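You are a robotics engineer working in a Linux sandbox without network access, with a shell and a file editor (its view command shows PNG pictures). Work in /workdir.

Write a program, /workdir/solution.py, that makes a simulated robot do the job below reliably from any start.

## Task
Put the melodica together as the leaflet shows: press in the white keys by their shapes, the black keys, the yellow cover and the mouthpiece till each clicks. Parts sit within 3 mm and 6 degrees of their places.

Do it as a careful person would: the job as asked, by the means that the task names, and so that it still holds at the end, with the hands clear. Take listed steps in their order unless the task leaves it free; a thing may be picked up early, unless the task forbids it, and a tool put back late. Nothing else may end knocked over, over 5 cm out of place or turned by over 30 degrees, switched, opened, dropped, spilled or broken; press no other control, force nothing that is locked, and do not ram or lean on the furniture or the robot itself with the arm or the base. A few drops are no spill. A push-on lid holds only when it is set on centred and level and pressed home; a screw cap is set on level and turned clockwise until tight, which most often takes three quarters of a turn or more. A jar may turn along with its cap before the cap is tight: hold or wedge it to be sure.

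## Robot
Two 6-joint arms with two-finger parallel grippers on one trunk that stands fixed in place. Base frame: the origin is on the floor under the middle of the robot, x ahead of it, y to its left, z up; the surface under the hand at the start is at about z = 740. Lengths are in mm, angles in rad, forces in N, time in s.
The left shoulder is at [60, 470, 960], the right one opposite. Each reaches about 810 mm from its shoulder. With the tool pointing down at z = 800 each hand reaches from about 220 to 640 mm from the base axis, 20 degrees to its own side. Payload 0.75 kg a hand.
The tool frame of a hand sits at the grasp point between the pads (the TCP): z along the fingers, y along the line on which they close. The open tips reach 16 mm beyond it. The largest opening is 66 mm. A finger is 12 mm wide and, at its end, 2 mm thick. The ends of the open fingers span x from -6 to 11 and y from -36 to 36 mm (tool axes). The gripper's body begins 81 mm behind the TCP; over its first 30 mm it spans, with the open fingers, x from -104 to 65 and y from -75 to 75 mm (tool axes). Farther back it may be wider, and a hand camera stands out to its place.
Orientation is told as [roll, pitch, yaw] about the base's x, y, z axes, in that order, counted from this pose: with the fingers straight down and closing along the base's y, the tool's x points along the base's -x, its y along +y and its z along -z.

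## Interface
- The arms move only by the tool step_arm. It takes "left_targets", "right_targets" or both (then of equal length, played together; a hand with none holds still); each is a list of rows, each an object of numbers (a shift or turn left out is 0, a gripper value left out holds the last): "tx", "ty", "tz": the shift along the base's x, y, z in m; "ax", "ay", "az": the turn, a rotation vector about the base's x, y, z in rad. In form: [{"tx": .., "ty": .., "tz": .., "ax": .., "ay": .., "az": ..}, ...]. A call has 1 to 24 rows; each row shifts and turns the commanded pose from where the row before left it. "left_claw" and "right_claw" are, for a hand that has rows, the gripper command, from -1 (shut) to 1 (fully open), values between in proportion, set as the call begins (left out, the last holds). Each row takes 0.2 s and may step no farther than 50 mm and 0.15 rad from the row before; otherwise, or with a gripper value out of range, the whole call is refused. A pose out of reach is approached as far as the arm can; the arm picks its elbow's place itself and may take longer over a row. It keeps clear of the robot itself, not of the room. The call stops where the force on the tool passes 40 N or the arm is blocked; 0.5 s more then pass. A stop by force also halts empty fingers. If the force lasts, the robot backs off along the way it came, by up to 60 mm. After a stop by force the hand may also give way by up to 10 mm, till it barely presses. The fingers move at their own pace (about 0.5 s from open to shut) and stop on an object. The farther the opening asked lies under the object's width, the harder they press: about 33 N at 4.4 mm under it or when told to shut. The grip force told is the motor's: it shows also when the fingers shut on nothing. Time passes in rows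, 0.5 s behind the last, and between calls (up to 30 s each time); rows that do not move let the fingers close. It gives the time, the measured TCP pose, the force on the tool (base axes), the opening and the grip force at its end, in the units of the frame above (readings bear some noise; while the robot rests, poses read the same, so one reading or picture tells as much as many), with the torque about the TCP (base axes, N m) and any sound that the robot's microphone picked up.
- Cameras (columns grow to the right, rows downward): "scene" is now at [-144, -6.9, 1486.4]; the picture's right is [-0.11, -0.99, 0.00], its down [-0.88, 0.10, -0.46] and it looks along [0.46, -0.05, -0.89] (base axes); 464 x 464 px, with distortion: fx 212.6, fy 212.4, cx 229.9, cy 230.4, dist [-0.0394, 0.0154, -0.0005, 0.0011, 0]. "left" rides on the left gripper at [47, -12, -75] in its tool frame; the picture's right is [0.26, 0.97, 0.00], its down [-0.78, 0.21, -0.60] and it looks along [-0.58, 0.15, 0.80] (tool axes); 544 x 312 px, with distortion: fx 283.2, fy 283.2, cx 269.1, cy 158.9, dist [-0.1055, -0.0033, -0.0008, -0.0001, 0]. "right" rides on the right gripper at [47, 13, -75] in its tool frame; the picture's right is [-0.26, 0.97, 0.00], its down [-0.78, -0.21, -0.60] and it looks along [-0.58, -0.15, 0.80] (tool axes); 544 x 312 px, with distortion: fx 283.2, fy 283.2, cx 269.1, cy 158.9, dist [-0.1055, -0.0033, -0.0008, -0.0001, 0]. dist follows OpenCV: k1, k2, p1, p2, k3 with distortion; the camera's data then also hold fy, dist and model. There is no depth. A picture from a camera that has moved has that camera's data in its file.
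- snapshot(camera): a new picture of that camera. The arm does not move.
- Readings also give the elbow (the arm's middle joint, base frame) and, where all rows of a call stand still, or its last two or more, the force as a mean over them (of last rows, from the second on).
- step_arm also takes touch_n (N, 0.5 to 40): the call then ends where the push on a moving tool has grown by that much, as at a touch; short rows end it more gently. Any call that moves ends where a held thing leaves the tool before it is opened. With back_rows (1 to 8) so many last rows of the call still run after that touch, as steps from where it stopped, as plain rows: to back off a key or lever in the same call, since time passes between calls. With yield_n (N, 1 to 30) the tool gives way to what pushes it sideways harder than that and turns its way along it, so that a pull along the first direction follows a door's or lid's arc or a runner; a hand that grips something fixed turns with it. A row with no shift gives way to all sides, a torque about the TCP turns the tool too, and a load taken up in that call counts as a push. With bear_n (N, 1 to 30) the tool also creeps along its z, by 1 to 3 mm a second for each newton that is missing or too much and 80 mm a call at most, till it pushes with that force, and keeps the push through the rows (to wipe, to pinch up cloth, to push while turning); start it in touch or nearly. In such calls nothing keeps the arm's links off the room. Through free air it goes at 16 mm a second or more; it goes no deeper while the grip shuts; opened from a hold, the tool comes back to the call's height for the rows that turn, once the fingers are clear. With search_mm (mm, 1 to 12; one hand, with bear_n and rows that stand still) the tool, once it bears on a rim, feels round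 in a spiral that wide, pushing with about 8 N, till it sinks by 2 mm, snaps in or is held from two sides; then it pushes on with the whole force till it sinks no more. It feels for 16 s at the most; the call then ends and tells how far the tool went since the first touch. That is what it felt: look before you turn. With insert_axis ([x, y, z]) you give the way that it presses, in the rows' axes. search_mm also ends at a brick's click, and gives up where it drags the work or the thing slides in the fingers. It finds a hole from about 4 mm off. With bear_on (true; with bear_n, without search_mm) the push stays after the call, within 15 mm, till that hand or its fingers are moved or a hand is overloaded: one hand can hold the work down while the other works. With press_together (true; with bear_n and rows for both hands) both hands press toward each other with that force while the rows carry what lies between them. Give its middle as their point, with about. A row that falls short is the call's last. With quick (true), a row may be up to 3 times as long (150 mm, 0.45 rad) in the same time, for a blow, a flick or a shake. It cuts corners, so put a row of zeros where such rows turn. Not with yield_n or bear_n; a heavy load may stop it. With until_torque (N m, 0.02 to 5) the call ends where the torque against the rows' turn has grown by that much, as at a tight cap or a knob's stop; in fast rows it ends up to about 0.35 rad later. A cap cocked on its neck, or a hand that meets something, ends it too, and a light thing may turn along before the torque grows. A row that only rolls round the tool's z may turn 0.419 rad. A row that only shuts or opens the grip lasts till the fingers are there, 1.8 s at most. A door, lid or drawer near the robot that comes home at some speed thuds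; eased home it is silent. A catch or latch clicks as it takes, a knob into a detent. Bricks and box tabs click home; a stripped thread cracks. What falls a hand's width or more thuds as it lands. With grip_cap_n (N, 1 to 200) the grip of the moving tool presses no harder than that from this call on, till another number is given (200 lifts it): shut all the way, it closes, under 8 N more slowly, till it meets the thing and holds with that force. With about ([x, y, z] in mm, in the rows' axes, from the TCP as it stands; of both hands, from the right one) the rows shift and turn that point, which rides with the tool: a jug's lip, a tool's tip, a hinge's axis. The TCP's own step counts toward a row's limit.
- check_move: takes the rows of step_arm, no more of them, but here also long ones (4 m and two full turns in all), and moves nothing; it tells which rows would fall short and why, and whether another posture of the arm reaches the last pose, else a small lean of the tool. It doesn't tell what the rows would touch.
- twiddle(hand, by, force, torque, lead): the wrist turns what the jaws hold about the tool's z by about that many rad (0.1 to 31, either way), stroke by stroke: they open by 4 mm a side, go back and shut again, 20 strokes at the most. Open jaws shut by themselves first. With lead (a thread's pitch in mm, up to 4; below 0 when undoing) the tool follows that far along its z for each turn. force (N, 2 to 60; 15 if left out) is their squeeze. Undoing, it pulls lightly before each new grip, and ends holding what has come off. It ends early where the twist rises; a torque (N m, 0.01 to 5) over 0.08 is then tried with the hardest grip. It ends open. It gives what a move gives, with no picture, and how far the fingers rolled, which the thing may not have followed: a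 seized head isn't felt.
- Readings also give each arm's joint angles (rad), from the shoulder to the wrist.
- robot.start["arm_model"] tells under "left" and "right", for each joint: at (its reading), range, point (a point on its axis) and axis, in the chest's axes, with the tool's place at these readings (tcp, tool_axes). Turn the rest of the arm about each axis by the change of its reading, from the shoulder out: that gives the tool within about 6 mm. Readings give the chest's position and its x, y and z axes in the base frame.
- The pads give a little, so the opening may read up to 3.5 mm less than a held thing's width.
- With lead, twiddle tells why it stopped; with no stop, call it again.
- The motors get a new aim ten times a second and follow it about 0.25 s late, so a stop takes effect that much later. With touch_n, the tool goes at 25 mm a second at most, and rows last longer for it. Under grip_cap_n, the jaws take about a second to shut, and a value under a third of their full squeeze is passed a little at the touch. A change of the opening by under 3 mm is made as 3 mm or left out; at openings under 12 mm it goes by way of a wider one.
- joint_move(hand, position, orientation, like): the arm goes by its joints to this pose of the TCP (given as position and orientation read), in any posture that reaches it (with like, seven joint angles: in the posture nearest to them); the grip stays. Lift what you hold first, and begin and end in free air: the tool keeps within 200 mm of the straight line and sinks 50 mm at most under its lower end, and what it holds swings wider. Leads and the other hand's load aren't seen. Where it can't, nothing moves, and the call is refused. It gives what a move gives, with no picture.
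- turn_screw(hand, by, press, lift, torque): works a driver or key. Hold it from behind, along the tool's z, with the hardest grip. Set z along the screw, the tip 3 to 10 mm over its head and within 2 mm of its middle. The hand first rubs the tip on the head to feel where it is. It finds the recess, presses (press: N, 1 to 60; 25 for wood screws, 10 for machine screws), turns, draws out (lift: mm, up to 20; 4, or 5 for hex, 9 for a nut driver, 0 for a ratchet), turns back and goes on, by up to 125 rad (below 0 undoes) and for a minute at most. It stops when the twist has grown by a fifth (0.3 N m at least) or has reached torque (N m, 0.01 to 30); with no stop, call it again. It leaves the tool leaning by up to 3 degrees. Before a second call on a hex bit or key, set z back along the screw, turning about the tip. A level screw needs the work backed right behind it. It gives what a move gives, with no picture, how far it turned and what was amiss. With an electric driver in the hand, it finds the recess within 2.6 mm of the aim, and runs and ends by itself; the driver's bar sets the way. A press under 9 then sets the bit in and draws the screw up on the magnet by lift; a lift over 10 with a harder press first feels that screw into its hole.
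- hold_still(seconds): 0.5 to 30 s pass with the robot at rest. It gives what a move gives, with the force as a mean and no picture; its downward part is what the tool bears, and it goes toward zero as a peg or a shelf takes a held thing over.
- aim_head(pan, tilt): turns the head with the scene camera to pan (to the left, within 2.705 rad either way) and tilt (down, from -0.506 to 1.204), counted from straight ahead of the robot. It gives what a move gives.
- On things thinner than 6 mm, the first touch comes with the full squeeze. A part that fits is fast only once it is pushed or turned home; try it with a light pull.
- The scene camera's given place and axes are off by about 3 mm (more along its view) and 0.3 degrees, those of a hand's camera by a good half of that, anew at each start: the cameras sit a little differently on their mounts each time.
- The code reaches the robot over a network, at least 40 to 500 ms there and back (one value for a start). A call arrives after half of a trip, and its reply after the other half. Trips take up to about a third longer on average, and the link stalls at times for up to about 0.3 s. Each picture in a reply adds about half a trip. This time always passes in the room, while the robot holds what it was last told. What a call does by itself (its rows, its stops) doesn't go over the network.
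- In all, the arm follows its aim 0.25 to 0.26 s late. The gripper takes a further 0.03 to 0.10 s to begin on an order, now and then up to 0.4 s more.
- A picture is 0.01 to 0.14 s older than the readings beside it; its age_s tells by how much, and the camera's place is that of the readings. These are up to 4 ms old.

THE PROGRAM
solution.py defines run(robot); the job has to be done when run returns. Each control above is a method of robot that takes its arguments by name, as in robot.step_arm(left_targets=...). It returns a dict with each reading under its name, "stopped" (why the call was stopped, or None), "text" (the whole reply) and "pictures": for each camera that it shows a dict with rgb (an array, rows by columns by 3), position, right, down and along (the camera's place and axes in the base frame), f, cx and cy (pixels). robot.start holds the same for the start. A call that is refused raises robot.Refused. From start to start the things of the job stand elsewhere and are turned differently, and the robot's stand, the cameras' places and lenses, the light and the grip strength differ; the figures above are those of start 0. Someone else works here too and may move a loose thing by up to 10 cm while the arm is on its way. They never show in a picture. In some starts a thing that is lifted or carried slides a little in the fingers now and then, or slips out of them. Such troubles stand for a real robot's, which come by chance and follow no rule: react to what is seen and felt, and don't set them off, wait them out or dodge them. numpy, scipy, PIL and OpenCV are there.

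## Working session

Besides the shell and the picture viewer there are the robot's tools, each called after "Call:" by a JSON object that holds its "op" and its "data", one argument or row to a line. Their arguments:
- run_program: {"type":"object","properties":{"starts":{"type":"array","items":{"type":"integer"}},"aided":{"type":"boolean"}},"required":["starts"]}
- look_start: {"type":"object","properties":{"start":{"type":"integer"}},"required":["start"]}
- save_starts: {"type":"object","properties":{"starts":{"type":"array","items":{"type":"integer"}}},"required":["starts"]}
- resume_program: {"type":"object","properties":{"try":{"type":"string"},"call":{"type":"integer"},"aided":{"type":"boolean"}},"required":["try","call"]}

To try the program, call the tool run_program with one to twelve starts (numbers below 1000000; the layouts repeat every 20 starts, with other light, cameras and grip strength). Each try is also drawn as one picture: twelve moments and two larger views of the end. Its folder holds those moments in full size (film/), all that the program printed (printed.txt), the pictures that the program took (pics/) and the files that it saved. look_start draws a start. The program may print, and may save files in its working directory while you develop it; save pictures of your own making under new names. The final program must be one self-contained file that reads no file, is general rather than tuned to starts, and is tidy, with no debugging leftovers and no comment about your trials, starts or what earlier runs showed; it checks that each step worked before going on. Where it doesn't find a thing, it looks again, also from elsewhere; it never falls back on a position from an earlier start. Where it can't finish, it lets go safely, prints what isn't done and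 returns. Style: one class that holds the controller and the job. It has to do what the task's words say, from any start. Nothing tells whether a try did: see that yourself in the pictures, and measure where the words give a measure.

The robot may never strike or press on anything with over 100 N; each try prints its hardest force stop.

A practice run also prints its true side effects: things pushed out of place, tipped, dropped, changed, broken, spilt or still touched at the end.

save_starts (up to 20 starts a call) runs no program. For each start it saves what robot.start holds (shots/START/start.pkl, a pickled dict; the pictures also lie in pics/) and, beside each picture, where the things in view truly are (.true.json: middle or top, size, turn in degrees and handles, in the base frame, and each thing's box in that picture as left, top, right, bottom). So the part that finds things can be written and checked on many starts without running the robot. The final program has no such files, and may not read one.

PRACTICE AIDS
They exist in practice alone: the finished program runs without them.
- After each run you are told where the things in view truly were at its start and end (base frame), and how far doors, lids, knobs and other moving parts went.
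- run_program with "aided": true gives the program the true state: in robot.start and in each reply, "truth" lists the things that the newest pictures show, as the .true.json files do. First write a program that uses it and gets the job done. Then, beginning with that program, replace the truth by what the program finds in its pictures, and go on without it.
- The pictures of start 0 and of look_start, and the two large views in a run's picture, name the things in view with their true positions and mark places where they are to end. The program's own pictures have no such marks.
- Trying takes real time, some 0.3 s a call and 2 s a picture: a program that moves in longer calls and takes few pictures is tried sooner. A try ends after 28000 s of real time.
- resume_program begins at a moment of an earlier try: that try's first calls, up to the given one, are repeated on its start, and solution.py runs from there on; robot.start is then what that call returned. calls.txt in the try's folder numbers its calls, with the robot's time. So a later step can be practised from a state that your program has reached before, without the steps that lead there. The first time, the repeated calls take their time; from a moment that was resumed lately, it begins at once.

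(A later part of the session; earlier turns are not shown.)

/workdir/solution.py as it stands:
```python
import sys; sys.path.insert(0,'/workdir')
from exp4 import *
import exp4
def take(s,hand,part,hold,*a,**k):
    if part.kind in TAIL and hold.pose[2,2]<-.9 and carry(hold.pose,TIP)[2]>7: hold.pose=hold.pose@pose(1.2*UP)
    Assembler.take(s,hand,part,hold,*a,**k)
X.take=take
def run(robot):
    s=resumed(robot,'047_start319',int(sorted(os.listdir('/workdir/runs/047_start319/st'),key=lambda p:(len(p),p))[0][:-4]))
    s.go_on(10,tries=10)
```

```bash
cd /workdir && cat src/p9*.py | head -700
```

```text
    # ------------------------------------------------------------ watching the body

    def work(self):
        """The body with the parts that are in it, as one shape."""
        return assembled(len(self.seated))

    def body_prior(self, shift, turn):
        return dict(prior=stiffness((shift, shift, 0.2), (0.06, 0.06, turn)),
                    mean=flat_pose(*self.body[:2, 3], self.table, yaw_of(self.body)))

    def lookalikes(self):
        """The solids against which the next part does not show: the black keys that are in, if it is one."""
        return [placed(SHAPES["black"].solids[1], self.body @ part.pose) for part in self.seated
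                if part.kind == "black" and len(self.seated) < len(KEY_SEATS)]

    def watch(self, hands):
        """Pictures from the hands. The first that shows the body tells where it is; the others are set right by it."""
        views, holder = [self.look(hand) for hand in hands], self.holder()
        screens = self.load_solids(holder, self.tool(holder)) if holder else []
        fit = max((fit_edges(views, self.work(), self.body, reaches=reaches, screens=screens, **self.body_prior(4, 2))
                   for reaches in ((14, 9, 5, 3), (4, 3))), key=lambda fit: fit.share)
        for xs, ys in (([0], (-14, -7, 7, 14)), (PITCH * np.array([-1, -0.5, 0.5, 1]), [0]), ([0], (-7, 7))):
            if fit.share < 0.72:
                others = [fit_edges(views, self.work(), start, reaches=(9, 5, 3), screens=screens, **self.body_prior(10, 2))
                          for start in fit.pose @ flat_poses(xs, ys, 0, [0])]
                fit = max([fit] + [other for other in others if other.share > fit.share + 0.05], key=lambda one: one.share)
        self.note("body", fit.share, twist(inverse(self.body) @ fit.pose) * U)
        self.body = fit.pose
        fits = [(view, fit_edges([view], self.work(), self.body, reaches=(4, 3, 2), screens=screens,
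                                 **self.body_prior(0.4, 0.1))) for view in views]
        self.note("bodies", [(f.share, f.count) for _, f in fits], twist(inverse(fits[0][1].pose) @ fits[-1][1].pose) * U)
        for view, fit in fits:
            view.clear *= bool(fit.share > 0.3 or fit.count < 200)
        fits = [(view, fit) for view, fit in fits if fit.share > 0.4 and fit.count > 30]
        if not fits:
            self.body_astray = True
            raise Setback("the body is not where it was")
        self.body = fits[0][1].pose
        for view, fit in fits:
            view.pose = self.body @ inverse(fit.pose) @ view.pose
        return [without(view, self.lookalikes()) for view in views]

    def post_watch(self, hand, kind, p, postures, elsewhere=False):
        """Take a hand to where its camera adds most to the other's view of a part, and is out of its way."""
        other, arm, probe = OTHER[hand], self.arms[hand], self.blank_view(hand)
        if self.opening(hand) < 50:
            self.grip(hand, FULL_OPENING, 1)
        solids = sum((self.arm_obstacles(other, q) for q in postures), [])
        centre = carry(p, CENTRES[kind])
        for count, farthest in ((300, 240), (1500, 340)):
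            tools = self.viewpoints(hand, ring(centre, 2, 25), (120, farthest), 1.15, count, solids)[:100]
            if elsewhere:
                tools = tools[norm(((tools - self.tool(hand)) @ arm.mount)[:, :3, 3], axis=1) > 60]
            if len(tools) > 25:
                break
        if not len(tools):
            raise Setback("the %s camera cannot get at the seat" % hand)
        first = true_tool(other, self.arms[other].errors, postures[-1])
        screens = [placed(one, first) for one in hand_solids(other, 14)] + self.ground()[1:5]
        ray = unit((inverse(p) @ first @ self.arms[other].mount)[:3, 3] - CENTRES[kind])
        merits = []
        for tool in tools:
            probe.pose = tool @ arm.mount
            slope = visible_edges(without(probe, self.lookalikes()), shaded(kind), p, screens).slope
            ends, depth = np.minimum(np.abs([slope[:, LENGTHWISE[kind]], slope @ ray]), 2).sum(1) + 1e-3
            merits.append(1 / (1 / ends + 2 / depth) / (3000 + effort_between(self.joints_for(hand, tool), arm.q)))
        self.travel(hand, tools[np.argmax(merits)])

    def find_body_again(self):
        """Look for a body that has been moved, from above and then from near by; propped up, it stays astray."""
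        for hand in HANDS:
            self.park(hand)
        rough = find_body(self.overview(), self.mat)
        rough = rough @ flat_pose(0, 0, self.table - rough[2, 3], np.pi * (rough[:2, 0] @ self.body[:2, 0] < 0))
        views = self.views_round(OTHER[self.holder() or "left"], carry(rough, BODY_Z * UP), 3)
        fit = max((fit_edges(views, self.work(), start, stiffness((10, 10, 0.2), (0.06, 0.06, 4)), (12, 8, 5, 3, 2))
                   for start in [self.body, *rough @ flat_poses((-10, 0, 10), (-12, 0, 12, 24), 0, [0])]),
                  key=lambda fit: fit.share)
        self.note("again", fit.share, twist(inverse(self.body) @ fit.pose) * U, twist(inverse(rough) @ fit.pose) * U)
        if fit.share < 0.6:
            propped = max((fit_edges(views, self.work(), start @ tilt, stiffness(10, 3), (16, 12, 8, 5, 3, 2))
                           for start in (fit.pose, rough) for tilt in PROPPED), key=lambda fit: fit.share)
            self.note("propped", propped.share, twist(inverse(fit.pose) @ propped.pose) * U)
            fit = propped if propped.share > fit.share + 0.15 else fit
        if fit.share < 0.35:
            raise Setback("the body was not made out")
        self.body, self.body_astray = fit.pose, fit.pose[2, 2] < np.cos(0.9 * DEG)

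    def best_place(self, kind):
        """Where the body should stand for the next part: near its own place, in easy reach, and with room round it."""
        steps = np.arange(-30, 31, 6)
        places = np.concatenate([[self.body], self.home @ flat_poses(steps, steps, 0, [0])])
        off = norm(places[:, :2, 3] - self.home[:2, 3], axis=1)
        solids = self.obstacles()[1 + len(self.work_solids()):]
        stretch = np.maximum(places[:, 0, 3] - 455, 0) * (kind != "mouthpiece")
        cost = np.minimum(off / 12, 7) ** 2 + stretch / 2.5 - room(places, BODY.points, solids, 14) / 3
        cost[1:] += 20 * (off[1:] > 31)
        cost[0] += 20 * (off[0] > 38) + (apart(self.body, self.home)[1] / (6 * DEG)) ** 2 - 5 + 100 * self.body_astray
        if kind == "mouthpiece":
            way = np.vstack([ring(carry(SOCKET, (-out, 0, 0)), 0, 10) for out in range(0, 73, 4)])
            cost += np.minimum(barrier(room(places, way, solids, 15) - 1.5, 5), 8) * 3
        for place in places[np.argsort(cost)]:
            gaps = room([blend(self.body, place, share) for share in np.linspace(0, 1, 15)], BODY.points, solids, 1)
            if gaps.min() > gaps[0] - 4:
                break
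        return place

    def slide_body(self, place):
        """Slide the body to a place by a part that is in it near its middle, if one can be held."""
        options = []
        for seated, hand in itertools.product(self.seated[::-1], HANDS):
            if abs(seated.pose[0, 3]) < 35 and apart(place, self.body)[0] > 0.1:
                holds = self.picks(hand, Record(kind=seated.kind, pose=self.body @ seated.pose))
                holds.pose = seated.pose @ holds.pose
                holds = charged(holds, self.stance_costs(hand, place @ holds.pose, holds.opening, self.fixtures)
                                + norm(spread_out(holds.pose, [TIP])[:, 0, :2], axis=1) / 30 - holds.width / 10)
                options += [(hand, hold) for hold in each(varied(holds, 1))]
        if options:
            hand, hold = min(options, key=lambda option: option[1].cost)
            self.park(OTHER[hand])
            self.grip(hand, hold.opening, 1)
            self.travel(hand, self.above(hand, self.body @ hold.pose @ pose(-25 * UP)))
            self.settle(hand, self.body @ hold.pose @ pose(-15 * UP))
            self.settle(hand, self.body @ hold.pose, 2)
            self.grip(hand, 0, 4)
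            grasp = inverse(self.body) @ self.tool(hand)
            for _ in range(2):
                self.straight(hand, place @ grasp, 4, free=False)
            self.note("slide", hand, twist(inverse(self.body) @ place) * U, twist(inverse(self.body) @ self.tool(hand) @ inverse(grasp)) * U, self.opening(hand), hold.width)
            self.body, self.body_astray = place, True
            self.let_go(hand, hold.opening)
            self.find_body_again()

    # ------------------------------------------------------------ setting parts in

    def push(self, ways, forces, far=20.0):
        """Push with each hand its way, harder each time, till a click is heard or a hand has gone so far.

        A single hand also gives up once it slides off sideways or meets the force limit. Against
        each other the arms are so soft that a hard push has to be short, or they count as blocked.
        """
        starts, clicks = {hand: self.tool(hand) for hand in ways}, self.clicks
        for force in forces:
            commands, quick = {}, len(ways) > 1 and force > FORCES[1]
            for hand, way in ways.items():
                gone = (self.tool(hand) - starts[hand])[:3, 3] @ way
                q, ahead = (self.joints_for(hand, shifted(starts[hand], (gone + more) * way)) for more in (0, 2))
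                lead = force * way @ jacobian(hand, q)[:3] / JOINT_STIFFNESS
                sliding = np.clip((ahead - q) / 0.001, -1, 1)
                commands[hand] = [self.command_for(hand, q + share * (lead + ahead - q), min(3 * share, 1) * sliding)
                                  for share in (SHORT_PULSE if quick else PULSE)]
            self.send(self.within_row_limits(commands, 2.9 if quick else 1), quick=quick)
            self.note("push", force, self.clicks - clicks, *[(self.tool(h) - starts[h])[:3, 3] @ self.body[:3, :3] for h in ways], self.reading["stopped"])
            moves = {hand: (self.tool(hand) - starts[hand])[:3, 3] for hand in ways}
            astray = self.reading["stopped"] or any(norm(np.cross(moves[hand], way)) > 5 for hand, way in ways.items())
            if self.clicks > clicks or max(map(norm, moves.values())) > far or astray and len(ways) == 1:
                break

    def brace(self, hand):
        """Set a hand's open fingers against the body's far end, in line with the socket."""
        tools = []
        for tilt, turn, height in itertools.product(np.arange(-10, 41, 10) * DEG, (0, np.pi), (22, 27)):
            tool = pose((0, SOCKET[1, 3], height), rotations(1, tilt) @ FINGERS_DOWN @ rotations(2, turn)) @ pose(-TIP)
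            tips = carry(tool, hand_points(hand, 40, True)[0])
            tools.append(shifted(tool, (BODY.corners[:, 0].max() - tips[tips[:, 2] < BODY_Z, 0].min(), 0, 0)))
        clear = self.body @ shifted(np.array(tools), (7, 0, 0))
        cost = (self.stance_costs(hand, clear, 40, self.obstacles()) + clear[:, 2, 3] / 5 + 8 * clear[:, 2, 2]
                - 2 * clear[:, :3, 0] @ self.body[:3, 0])
        if np.isinf(cost.min()):
            raise Setback("the body's far end is out of reach")
        self.grip(hand, 40, 1)
        self.travel(hand, self.above(hand, clear[cost.argmin()]))
        self.settle(hand, clear[cost.argmin()], 2)
        self.straight(hand, self.body @ shifted(tools[cost.argmin()], (0.5, 0, 0)), 3, free=False)

    def ways_in(self, hand, kind):
        """Which way a hand pushes a part home, and the other hand the body if it would slide."""
        way = self.body[:3, :3] @ INWARD[kind]
        return {hand: way, OTHER[hand]: -way} if kind == "mouthpiece" else {hand: way}

    def insert(self, hand, seat):
        """Line the held part up with its seat, start it there and let go."""
        held, other = self.arms[hand].held, OTHER[hand]
        kind, mouth = held.kind, MOUTH[held.kind]
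        seat = seat @ SYMMETRY[kind][self.setting_costs(hand, kind, seat, self.hold_of(hand)).argmin()]

        def goal(out):
            return self.body @ shifted(seat, -out * INWARD[kind]) @ inverse(held.pose)

        def offsets():
            return misfit(kind, inverse(self.body @ seat) @ self.tool(hand) @ held.pose)

        def post(elsewhere):
            self.post_watch(other, kind, goal(mouth + 5) @ held.pose,
                            self.joints_for(hand, np.array([hover, goal(0)])), elsewhere)

        def measure(moves):
            views = self.watch((hand, other))
            while not self.track_held(hand, views, self.ground()[1:]) and moves:
                if len(views) > 1 + moves:
                    raise Setback("the part was not made out in the fingers")
                post(True)
                views = [view for view in views if view.hand == other] + self.watch((hand, other))
            if moves and kind in TAIL:
                self.check_shape(hand, views)
            self.note("  off", offsets().outs, offsets().beside, twist(inverse(self.body @ seat) @ self.tool(hand) @ held.pose) * U)
            return offsets()

        def at_mouth(off):
            return off.out < mouth + 1.7 and off.beside < 1.3 or off.out < mouth - 0.2 and off.beside < 2.5

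        def landed(off):
            gap = room(self.tool(hand), hand_points(hand, round(held.width), True)[0], self.work_solids(), 2)[0]
            return kind in PEGS and gap < 1 and off.out < mouth + 0.5 and off.beside < 1.2

        def started(off):
            return (self.clicks > clicks or off.out < STARTED + 0.3 and off.beside < 2
                    or off.outs.min() < STARTED - 2 and off.out < mouth + 1.3 and off.beside < 1.4)

        hover, clicks = self.above(hand, goal(mouth + 8)), self.clicks
        self.travel(hand, hover)
        post(False)
        measure(2)
        if np.isinf(self.setting_costs(hand, kind, seat, self.hold_of(hand), STARTED + 1.2).min()):
            raise Setback("the part has shifted in the fingers")
        self.settle(hand, goal(mouth + 8), 3)
        measure(2)
        if kind == "mouthpiece":
            self.brace(other)
        aim, done = np.inf, ["move"]
        for _ in range(40):
            off = measure(0) if aim < mouth + 2 or done[-1] != "move" else offsets()
            if started(off) or done.count("push") == 4:
                break
            if landed(off) and "regrip" not in done:
                done.append("regrip")
                self.grip_higher(hand)
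            elif at_mouth(off) and done[-1] != "push":
                done.append("push")
                self.push(self.ways_in(hand, kind), FORCES[:min(1 + done.count("push"), 3)], max(off.out - 5, 0))
            else:
                done.append("move")
                onward = off.beside < 1.1 and aim > mouth - 3 and not at_mouth(off)
                aim = min(max(off.out - 5.5, mouth - 1.5), aim - 2.5) if onward else mouth + 5.5
                self.note("  line", off.out, off.beside, aim)
                self.straight(hand, goal(aim), 6, free=aim > mouth + 3.5)
        if not started(off):
            self.straight(hand, goal(mouth + 8), 6, free=False)
            raise Setback("the part did not find its seat")
        self.standing = clicks
        if self.clicks == clicks and np.ptp(off.outs) < 3:
            free = kind != "cover" and crowding(hand, goal(0)[None], held.width, self.obstacles(), np.zeros(1))[0] < np.inf
            if free or off.out > STARTED - 1:
                self.push(self.ways_in(hand, kind), FORCES[1:2 + free * (2 if kind == "mouthpiece" else 1)])
        self.let_go(hand, held.width + 6)

    def inspect(self, hand, kind, seat):
        """How a part stands in or on its seat; None if it is not there. After a click it is most likely home."""
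        views, loose = self.watch((hand, OTHER[hand])), np.abs(INWARD[kind]) > 0

        def best(starts, prior):
            fits = [fit_edges(views, shaded(kind), self.body @ start, prior, reaches, self.ground()[1:])
                    for start in starts for reaches in ((5, 3, 2), (2, 2))]
            for fit in fits:
                vars(fit).update(vars(misfit(kind, inverse(self.body @ seat) @ fit.pose)))
                fit.merit = fit.share + 0.15 * (abs(fit.out) < 1.8 and self.clicks > self.standing)
            return max(fits, key=lambda fit: fit.merit)

        fit = best([shifted(seat, -out * INWARD[kind]) for out in (0, 3, 6, 9)],
                   stiffness(np.where(loose, 4, 0.3), np.where(np.arange(3) == LENGTHWISE[kind], 0.3, 1)))
        if fit.merit < 0.72 and kind in PEGS:
            astray = best([foot @ pose(turn=roll * np.eye(3)[LENGTHWISE[kind]]) @ pose(PEG_LENGTH * UP)
                           for foot in seat @ flat_poses((-2, 2), (-6, -2, 2), 0, [0]) for roll in (-0.3, 0, 0.3)], stiffness(2, 3))
            fit = astray if astray.share > max(fit.merit + 0.08, 0.6) else fit
        self.note("inspect", fit.share, fit.count, fit.out, fit.beside, twist(inverse(self.body @ seat) @ fit.pose) * U, pic=(views, [(SHAPES[kind], fit.pose)]))
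        return fit if fit.merit > 0.58 else None

    def press(self, kind, seat, outs, forces):
        """Press a standing part home with closed fingertips, a slanting cover at its high end; tells which hand did it."""
        spot = PRESS_SPOTS[kind] + outs.max() * UP
        if kind == "cover" and np.ptp(outs) > 2:
            spot[0] = 0.7 * PEGS[kind][outs.argmax()][0]
        spot = carry(self.body @ seat, spot)
        turns = corners_of(np.arange(8) * np.pi / 4, (0, 0.2, 0.4), np.arange(12) * np.pi / 6)
        tools = shifted(leaning(*turns.T), spot + 6 * UP) @ pose(-TIP)
        costs = {hand: self.stance_costs(hand, tools, 0, self.obstacles()) + 30 * tools[:, 2, 2]
                 + effort_between(self.joints_for(hand, tools), self.arms[hand].q) / 300 for hand in HANDS}
        hand = min(HANDS, key=lambda hand: costs[hand].min())
        if np.isinf(costs[hand].min()):
            raise Setback("the seat is out of reach")
        tool, clicks = tools[costs[hand].argmin()], self.clicks
        self.grip(hand, 0, 1)
        self.travel(hand, self.above(hand, shifted(tool, 12 * UP)))
        self.settle(hand, tool, 1.5)
        self.straight(hand, shifted(tool, -8 * UP), 4, free=False)
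        if self.clicks == clicks:
            self.push({hand: -UP}, forces)
        self.straight(hand, shifted(tool, 30 * UP), free=False)
        self.grip(hand, 40)
        return hand

    def press_mouthpiece(self, seat, out):
        """Take the started mouthpiece anew, near the socket, and push it home against the other hand."""
        part = Record(kind="mouthpiece", pose=self.body @ shifted(seat, -out * INWARD["mouthpiece"]))
        hand = "left" if self.body[1, 0] < 0 else "right"
        holds = self.picks(hand, Record(kind=part.kind, pose=self.body @ shifted(seat, 2 * INWARD[part.kind])))
        if not len(holds.cost):
            raise Setback("the mouthpiece is out of reach")
        self.brace(OTHER[hand])
        lever = -spread_out(holds.pose, [TIP])[:, 0, 0]
        self.take(hand, part, some(holds, (holds.cost + lever / 5).argmin()), self.ground()[1:])
        self.push(self.ways_in(hand, part.kind), FORCES)
        self.let_go(hand, self.arms[hand].held.width + 8)
        return hand

    def mount(self, kind, seat):
        """Put one part in, or go on with it."""
        self.attempts[len(self.seated)] += 1
        if self.holder() and self.attempts[len(self.seated)] % 2:
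            self.put_down(self.holder())
        if self.body_astray:
            self.find_body_again()
        if self.body_astray and not self.holder():
            self.slide_body(self.best_place(kind))
        if self.standing is None and not self.holder():
            self.clear_doubts(kind)
            started = [part for part in self.parts if part.kind == kind and self.in_seat(part, seat)]
            self.forget(started)
            self.standing = self.clicks if started else None
        if self.standing is None:
            if not self.holder() and not any(map(self.on_body, self.parts)):
                self.slide_body(self.best_place(kind))
            hand = self.fetch(kind, seat)
            self.insert(hand, seat)
        else:
            hand = self.face(kind, seat)
        self.drive_home(hand, kind, seat)

    def drive_home(self, hand, kind, seat):
        """Press a started part till it is heard and seen to be home; one that has missed its holes counts as loose."""
        for presses in range(3):
            if kind == "mouthpiece" or presses:
                self.rise(OTHER[hand])
                self.post_watch(OTHER[hand], kind, self.body @ seat, [self.arms[hand].q])
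            off = self.inspect(hand, kind, seat)
            if not off or off.missed:
                self.find_body_again()
                off = self.inspect(self.face(kind, seat), kind, seat)
            if not off:
                self.standing = None
                self.doubts.append((self.body @ seat)[:3, 3])
                raise Setback("the part did not stay in its seat")
            clicked, on_rim = self.clicks > self.standing, off.out > MOUTH[kind] - 0.8
            heard, seen = clicked and off.out < 2.5 + 0.75 * presses, presses == 2 and off.out < 1.5 and off.share > 0.65
            if (heard or seen) and not off.missed:
                self.standing = None
                self.seated.append(Record(kind=kind, pose=seat))
                return
            if (off.missed or on_rim and presses) and (presses == 2 or not clicked):
                self.standing = None
                self.parts.append(Record(**vars(off), kind=kind, failures=0))
                raise Setback("the part has missed its seat")
            if presses < 2 and kind == "mouthpiece":
                hand = self.press_mouthpiece(seat, off.out)
            elif presses < 2:
                hand = self.press(kind, seat, off.outs, FORCES[1:3 if clicked or on_rim else 4 + presses])
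        raise Setback("the part did not go home")

    def in_seat(self, part, seat):
        """Whether a part that was found as a loose one is in fact started in the seat."""
        offs = [misfit(part.kind, p) for p in inverse(self.body @ seat) @ part.pose @ SYMMETRY[part.kind]]
        return any(off.out < STARTED and off.beside < 3 for off in offs)

    def face(self, kind, seat):
        """Point both cameras at a seat; tells the nearer hand."""
        centre = carry(self.body @ seat, CENTRES[kind])
        hand = "left" if centre[1] > 0 else "right"
        tools = self.viewpoints(hand, centre, (140, 220), 0.6, 40, [])
        if not len(tools):
            raise Setback("the %s camera cannot get at the seat" % hand)
        self.travel(hand, tools[0])
        self.post_watch(OTHER[hand], kind, self.body @ seat, [self.arms[hand].q])
        return hand

    # ------------------------------------------------------------ the job

    def persist(self, tries, step, *arguments):
        """Do a step, starting anew after each setback; tells the last setback if it never worked."""
        for _ in range(tries):
            try:
                for hand in HANDS:
                    self.rise(hand)
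                step(*arguments)
                return None
            except (Setback, self.robot.Refused) as setback:
                trouble = str(setback)
                self.note("SETBACK", trouble)
        return trouble

    def assemble(self):
        """The whole job, in the leaflet's order."""
        trouble = self.persist(5, self.calibrate) or self.persist(3, self.take_stock)
        for kind, seat in JOB:
            trouble = trouble or self.persist(10, self.mount, kind, seat)
        self.finish(trouble)

    def finish(self, trouble):
        """Free the hands, take them clear and tell what is not done."""
        if self.holder():
            self.persist(3, self.put_down, self.holder())
        if not trouble and apart(self.body, self.home)[0] > 40:
            self.persist(1, self.slide_body, self.best_place("mouthpiece"))
        for hand in HANDS:
            self.persist(3, self.park, hand)
        if trouble:
            left = collections.Counter(NAMES[kind] for kind, _ in JOB[len(self.seated):])
            print("Stopped: %s. Not in place: %s." % (trouble, ", ".join("%d x %s" % (n, name) for name, n in left.items())))
        else:
            print("All parts are in place.")


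def run(robot):
    Assembler(robot).assemble()
```

```bash
cd /workdir && cat tr.sh; sed -n '/^#572 /,/^#599 /p' runs/048_start319/trace.txt | cut -c1-170 | grep -v -E "bodies|body " | head -70; echo ......; sed -n '/^#150 /,/^#200 /p' runs/048_start319/trace.txt | cut -c1-170 | grep -v -E "bodies|body " | head -60
```

```text
#!/bin/bash
# tr.sh RUN from to [exclude-regex]
grep -Ev "${4:-body | held | bodies }" /workdir/runs/$1/trace.txt | awk -F'[# ]' -v a=$2 -v b=$3 '$2>=a && $2<=b' | sed -E 's/ t[0-9]+ +/ /; s/-0\.0([] ])/0\1/g; s/\.0([] ])/\1/g; s/ None$//' | cut -c1-${W:-170}
#572 t732 held right 0.86 286 25.31 [-0.0 0.1 -0.2 0.0 0.2 0.1]
#572 t732 shape L (0.87 0.52 0.44)
#572 t732   off [17.9 17.5] 0.26 [-0.1 0.3 17.8 -0.3 -0.3 -0.1]
#572 t732   line 17.94 0.26 12.44
#573 t734   line 12.16 0.73 7.50
#576 t734 held right 0.90 224 22.04 [-0.1 0.1 0.3 0.2 -0.3 0.1]
#576 t734   off [7.5 7.8] 0.28 [0.1 -0.2 7.6 0.3 -0.3 -0.1]
#579 t739 regrip [-1.1 0.2 -4.7 -0.1 -0.2 -0.0] 19.20
#581 t739 held right 0.84 229 23.94 [0.1 0.0 0.4 -0.2 -0.3 0.2]
#581 t739   off [7.3 8.1] 0.78 [0.6 -0.4 7.7 0.6 -0.0 -0.1]
#582 t742 push 7 0 [0.9 -1.8 -5.2] None
#584 t742 held right 0.83 230 19.35 [-0.2 0.0 -0.1 -0.2 -2.5 -0.0]
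#584 t742   off [2.8 6.1] 0.70 [0.5 -0.4 4.5 2.6 -0.2 -0.2]
#588 t746 inspect 0.94 285 6.40 0.45 [0.3 -0.3 4.8 2.5 0.2 -0.3]
#593 t754 push 12 0 [0.7 -1.2 -2.6] None
#594 t756 push 17 1 [0.3 0.0 -4.3] None
......
```

```bash
cd /workdir && diff -r v/src_047 src | head -220
```

```text
diff -r v/src_047/p4g_grasps.py src/p4g_grasps.py
82a83,87
> def squared(error):
>     """What is left of an error of the tool's pose once the fingers have closed and squared the part between them."""
>     return pose(TIP) @ untwist(twist(pose(-TIP) @ error @ pose(TIP)) * [1, 0, 1, 0, 1, 0]) @ pose(-TIP)
> 
> 
diff -r v/src_047/p8_handling.py src/p8_handling.py
72c72
<             slip = twist(inverse(part.pose @ hold.pose @ pose(TIP)) @ self.tool(hand) @ pose(TIP))
---
>             error = inverse(part.pose @ hold.pose) @ self.tool(hand)
75c75
<             self.note("grip", slip * U, width, hold.width)
---
>             self.note("grip", twist(error) * U, width, hold.width)
81,82c81
<         self.arms[hand].held = Record(kind=part.kind, width=width, pose=inverse(
<             hold.pose @ pose(TIP) @ untwist(slip * [1, 0, 1, 0, 1, 0]) @ pose(-TIP)))
---
>         self.arms[hand].held = Record(kind=part.kind, width=width, pose=inverse(hold.pose @ squared(error)))
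140,142c139,141
<         slid = [tip @ pose((x, 0, z), (0, turn, 0)) @ pose(-TIP) @ held.pose for turn, (x, z)
<                 in itertools.product((0, 0.15, -0.15, 0.3, -0.3, 0.5, -0.5), ((0, 0), (0, 4), (4, 2), (-4, 2)))]
<         fit = fit_part(views, held.kind, slid[0], prior, screens, slid[1:])
---
>         starts = [tip @ pose((x, 0, z), (0, turn, 0)) @ pose(-TIP) @ held.pose for turn, (x, z)
>                   in itertools.product((0, 0.15, -0.15, 0.3, -0.3, 0.5, -0.5), ((0, 0), (0, 4), (4, 2), (-4, 2)))]
>         fit = fit_part(views, held.kind, starts[0], prior, screens, starts[1:])
146a146,165
> 
>     def check_shape(self, hand, views):
>         """Lay a held white key aside if its tail turns out to be cut in another way."""
>         held = self.arms[hand].held
>         shares = {kind: fit_edges(views, shaded(kind), self.tool(hand) @ held.pose, stiffness(0.5, 0.3), (3, 2),
>                                   self.ground()[1:]).share for kind in TAIL}
>         self.note("shape", held.kind, list(shares.values()))
>         if max(shares.values()) > shares[held.kind] + 0.06:
>             self.rise(hand)
>             self.put_down(hand)
>             raise Setback("the key has another shape")
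> 
>     def grip_higher(self, hand):
>         """Shift the fingers up a part that stands on its pegs, too near to let it topple."""
>         held, before = self.arms[hand].held, self.tool(hand)
>         self.grip(hand, held.width + 3, 3)
>         self.straight(hand, shifted(before, 3.5 * UP), 3, free=False)
>         self.grip(hand, 0, 4)
>         self.note("regrip", twist(inverse(before) @ self.tool(hand)) * U, self.opening(hand))
>         held.pose = inverse(squared(inverse(before) @ self.tool(hand))) @ held.pose
diff -r v/src_047/p9_fitting.py src/p9_fitting.py
204a205,206
>             if moves and kind in TAIL:
>                 self.check_shape(hand, views)
210a213,216
>         def landed(off):
>             gap = room(self.tool(hand), hand_points(hand, round(held.width), True)[0], self.work_solids(), 2)[0]
>             return kind in PEGS and gap < 1 and off.out < mouth + 0.5 and off.beside < 1.2
> 
212d217
<             landed = room(self.tool(hand), hand_points(hand, round(held.width), True)[0], self.work_solids(), 2)[0] < 1
214d218
<                     or landed and off.out < mouth + 0.2 and off.beside < 1
227,234c231,234
<         aim, pushes = np.inf, 0
<         for _ in range(36):
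<             off = measure(0) if aim < mouth + 2 else offsets()
<             if at_mouth(off) and not started(off):
<                 pushes += 1
<                 self.push(self.ways_in(hand, kind), FORCES[:min(1 + pushes, 3)], max(off.out - 5, 0))
<                 off = measure(0)
<             if started(off) or pushes == 4:
---
>         aim, done = np.inf, ["move"]
>         for _ in range(40):
>             off = measure(0) if aim < mouth + 2 or done[-1] != "move" else offsets()
>             if started(off) or done.count("push") == 4:
236,239c236,247
<             onward = off.beside < 1.1 and aim > mouth - 3 and not at_mouth(off)
<             aim = min(max(off.out - 5.5, mouth - 1.5), aim - 2.5) if onward else mouth + 5.5
<             self.note("  line", off.out, off.beside, aim)
<             self.straight(hand, goal(aim), 6, free=aim > mouth + 3.5)
---
>             if landed(off) and "regrip" not in done:
>                 done.append("regrip")
>                 self.grip_higher(hand)
>             elif at_mouth(off) and done[-1] != "push":
>                 done.append("push")
>                 self.push(self.ways_in(hand, kind), FORCES[:min(1 + done.count("push"), 3)], max(off.out - 5, 0))
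>             else:
>                 done.append("move")
>                 onward = off.beside < 1.1 and aim > mouth - 3 and not at_mouth(off)
>                 aim = min(max(off.out - 5.5, mouth - 1.5), aim - 2.5) if onward else mouth + 5.5
>                 self.note("  line", off.out, off.beside, aim)
>                 self.straight(hand, goal(aim), 6, free=aim > mouth + 3.5)
```

```bash
cd /workdir && ./tr.sh 048_start319 120 200 | head -50; echo ....; ./tr.sh 048_start319 647 677 | head -30; cat full.py; cat build.py
```

```text
#120 MARK 0 cpu 0.56
#120 PICK L right [304.5 -338.7 763.5] [0 0 1] 11.44 ([-2.7 49 4.7] [0 -0.5 -0.9]) ([0 -49 7.3] [0 0 -1])
#123 take right 0.90 62 8.67 [0 0.3 -0.3 0.2 -0.3 -0.6]
#123 rack 1 0.81 106 [-0.7 -0.1 -0.1]
#126 take right 0.85 129 20.33 [0.3 0 -0.5 0 -0.5 -0.2]
#129 grip [0.7 -0.6 0.7 0.3 0.2 -0.1] 14.80 14.85
#131 CHAIN right 10.30 ([-2.6 47.6 5.2] [0 -0.5 -0.8]) ([0 -49 7.3] [0 0 -1])
#136 take left 0.97 53 8.81 [0.2 0.1 -3.3 -0.2 -1.5 0.2]
#139 take left 0.93 111 16.36 [0.2 0.2 -3.6 -0.4 -1.4 0.3]
#142 grip [0.3 0.2 0.5 0 0 0.1] 20.40 20.30
#145 CHAIN left 15.00 ([0 -48.5 4.8] [0 0 -1]) ([-4.5 22.4 6] [0.7 -0.7 0]) ([-2.7 4.8 7.3] [0 0 -1])
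#151 take right 0.86 141 13.11 [-1.6 -1.1 2 -1.8 -0.1 -1.2]
#154 take right 0.85 286 26.49 [-1.8 -1.3 2.2 -2 -0.2 -1.1]
#160 grip [1.4 -0.3 0.6 0.1 0.2 -0.1] 11.90 12.00
#163 CHAIN right 9.61 ([-2.4 22.1 5.9] [0.7 -0.7 0]) ([-2.7 4.8 7.3] [0 0 -1])
#169 take left 0.83 115 11.73 [0.5 0.4 1.4 0.2 0.5 0]
#172 take left 0.83 231 19.68 [0.3 0.5 1.7 0.6 0.2 0]
#175 grip [0.2 -0.1 -0.1 0.1 0.3 0.1] 14.80 14.85
#178 CHAIN left 15.09 ([-2.9 3.3 4.8] [0 0 -1]) ([-0.9 22.4 6] [-0.7 -0.7 0]) ([-2.7 4.8 7.3] [0 0 -1])
#184 take right 0.83 159 11.36 [-0.1 -1.6 0.7 -1.5 0 0.4]
#187 take right 0.88 318 28.93 [-0.6 -2.2 3.5 -2.6 -0.4 1.4]
#190 grip [0.1 -0.6 0 0 0 -0.3] 11.90 12.00
#199 SETBACK the part could not be set from that hold
#199 MARK 0 cpu 11.84
....
#647 shape R (0.37 0.63 0.83)
#647 off [17.8 17.9] 0.99 [0.4 0.9 17.8 0.1 0 -0.1]
#647 line 17.89 0.99 12.39
#648 line 11.31 0.81 7.50
#651 off [7.9 8.4] 0.14 [0.1 0 8.2 0.4 -0.2 0]
#654 regrip [0.6 -1.4 -2.8 0.3 0.1 0.2] 19.40
#656 off [7.8 8.8] 2.00 [1.9 0 8.3 0.7 -0.6 -0.1]
#657 push 7 0 [0.5 -2 -3.5]
#659 off [4.3 6.3] 1.41 [1.3 -0.1 5.3 1.6 -0.4 -0.1]
#663 inspect 0.80 321 6.80 0.83 [0.6 -0.2 5.9 1.5 0.4 -0.4]
#671 push 12 0 [-0.1 -2.3 -3.8]
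#672 push 17 1 [-0.4 -1.1 -5.3]
#677 inspect 0.98 180 -0.14 0.06 [0 0 -0.2 0 -0.2 0]
#677 MARK 10 cpu 59.66
import sys; sys.path.insert(0,'/workdir')
from exp4 import *
def run(robot):
    X(Spy(robot)).assemble()
import glob,re,sys,ast
s=''.join(open(f).read() for f in sorted(glob.glob('/workdir/src/p*.py')))
L=[l for l in s.split('\n') if not re.match(r'\s*(if \w+: )?self\.note\(',l)]
s='\n'.join(L)
assert 'note(' not in s and not re.search(r'\bU\b',s)
ast.parse(s)
open(sys.argv[1] if len(sys.argv)>1 else '/workdir/solution.py','w').write(s)
print(len(L),'lines; longest',max(map(len,L)))
```

```bash
cd /workdir && cp -r src v/src_048 && cat exp4.py | head -60 && cp full.py solution.py
```

```text
from exp3 import *
import dev,os
dev.U=U
def fmt(a):
    if isinstance(a,(float,np.floating)): return '%.2f'%a
    if isinstance(a,np.ndarray): return '['+' '.join('%.1f'%x for x in a.ravel())+']'
    if isinstance(a,(list,tuple)): return '('+' '.join(map(fmt,a))+')'
    return str(a)
def state(s): return {k:v for k,v in vars(s).items() if k not in('robot','reading')}
class X(Assembler):
    def note(s,*a,pic=None,views=None):
        n=s.robot.n
        print('#%d t%.0f'%(n,s.reading['time_s']),*map(fmt,a),file=open('trace.txt','a'))
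        if a[0]=='SETBACK': print('#%d k%d'%(n,len(s.seated)),a[1],file=open('setbacks.txt','a'))
        if pic:
            os.makedirs('d',exist_ok=True); names={id(v):k for k,v in SHAPES.items()}
            V=[Record(**vars(v)|dict(rgb=cv2.imencode('.png',v.rgb)[1],clear=cv2.imencode('.png',v.clear)[1])) for v in pic[0]]
            pickle.dump(dict(views=V,items=[(names.get(id(sh),'work'),p) for sh,p in pic[1]],k=len(s.seated),body=s.body,held={h:s.arms[h].held for h in HANDS},tools={h:s.tool(h) for h in HANDS}),open('d/%d.pkl'%n,'wb'))
        if views: pickle.dump(dict(views=views,things=list(s.robot.things.values()),state=state(s),n=n),open('scan%s.pkl'%(n if s.seated or s.racks else ''),'wb'))
    def mark(s):
        os.makedirs('st',exist_ok=True); pickle.dump(state(s),open('st/%d.pkl'%s.robot.n,'wb')); s.note('MARK',len(s.seated),'cpu',time.process_time())
    def mount(s,kind,seat):
        s.mark(); Assembler.mount(s,kind,seat)
    def go_on(s,upto=19,tries=8):
        trouble=None
        for kind,seat in JOB[len(s.seated):upto]: trouble=trouble or s.persist(tries,s.mount,kind,seat)
        s.mark(); s.finish(trouble)
def resumed(robot,run,n):
    s=X.__new__(X); vars(s).update(pickle.load(open(f'/workdir/runs/{run}/st/{n}.pkl','rb'))); s.robot=Spy(robot); s.robot.n=n
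    s.reading=robot.start
    for a in s.arms.values(): a.size=(312,544,3)
    if 'left_width' not in s.reading: s.reading=s.robot.hold_still(seconds=0.5)
    return s
def loadd(run,n):
    d=pickle.load(open(glob.glob(f'/workdir/runs/{run}/d/{n}.pkl')[0],'rb'))
    for v in d['views']: v.rgb=cv2.imdecode(v.rgb,-1); v.clear=cv2.imdecode(v.clear,-1)
    d['shapes']=[(assembled(d['k']) if k=='work' else SHAPES[k],p) for k,p in d['items']]
    return d
def midway(robot,run,mark,n):
    s=resumed(robot,run,mark); d=loadd(run,n); s.body=d['body']; s.robot.n=n; s.reading=s.robot.hold_still(seconds=0.5)
    for h in HANDS: s.arms[h].held=d['held'][h]; s.arms[h].q=backward(h,s.read_tool(h)); s.forget_command(h)
    return s
def verdict(s):
    T=s.robot.snapshot(camera='scene').get('truth')
    if not T or not s.seated: return
    pickle.dump(T,open('end.pkl','wb'))
    T=[t for t in T if t['name'].endswith(('key','cover','mouthpiece'))]; B=np.array([t['centre'] for t in T])
    C=np.array([carry(s.body@p.pose,(SHAPES[p.kind].corners.min(0)+SHAPES[p.kind].corners.max(0))/2) for p in s.seated]); i=cKDTree(B).query(C)[1]
    E=(B[i]-C)@s.body[:3,:3]; E-=np.median(E,0)
    print('END',' '.join('%s%.0f,%.0f,%.0f/%d'%(p.kind[0],*e,T[j]['tilt']) for p,e,j in zip(s.seated,E,i) if abs(e).max()>1.3 or T[j]['tilt']>0 or p.kind in STANDS))
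```

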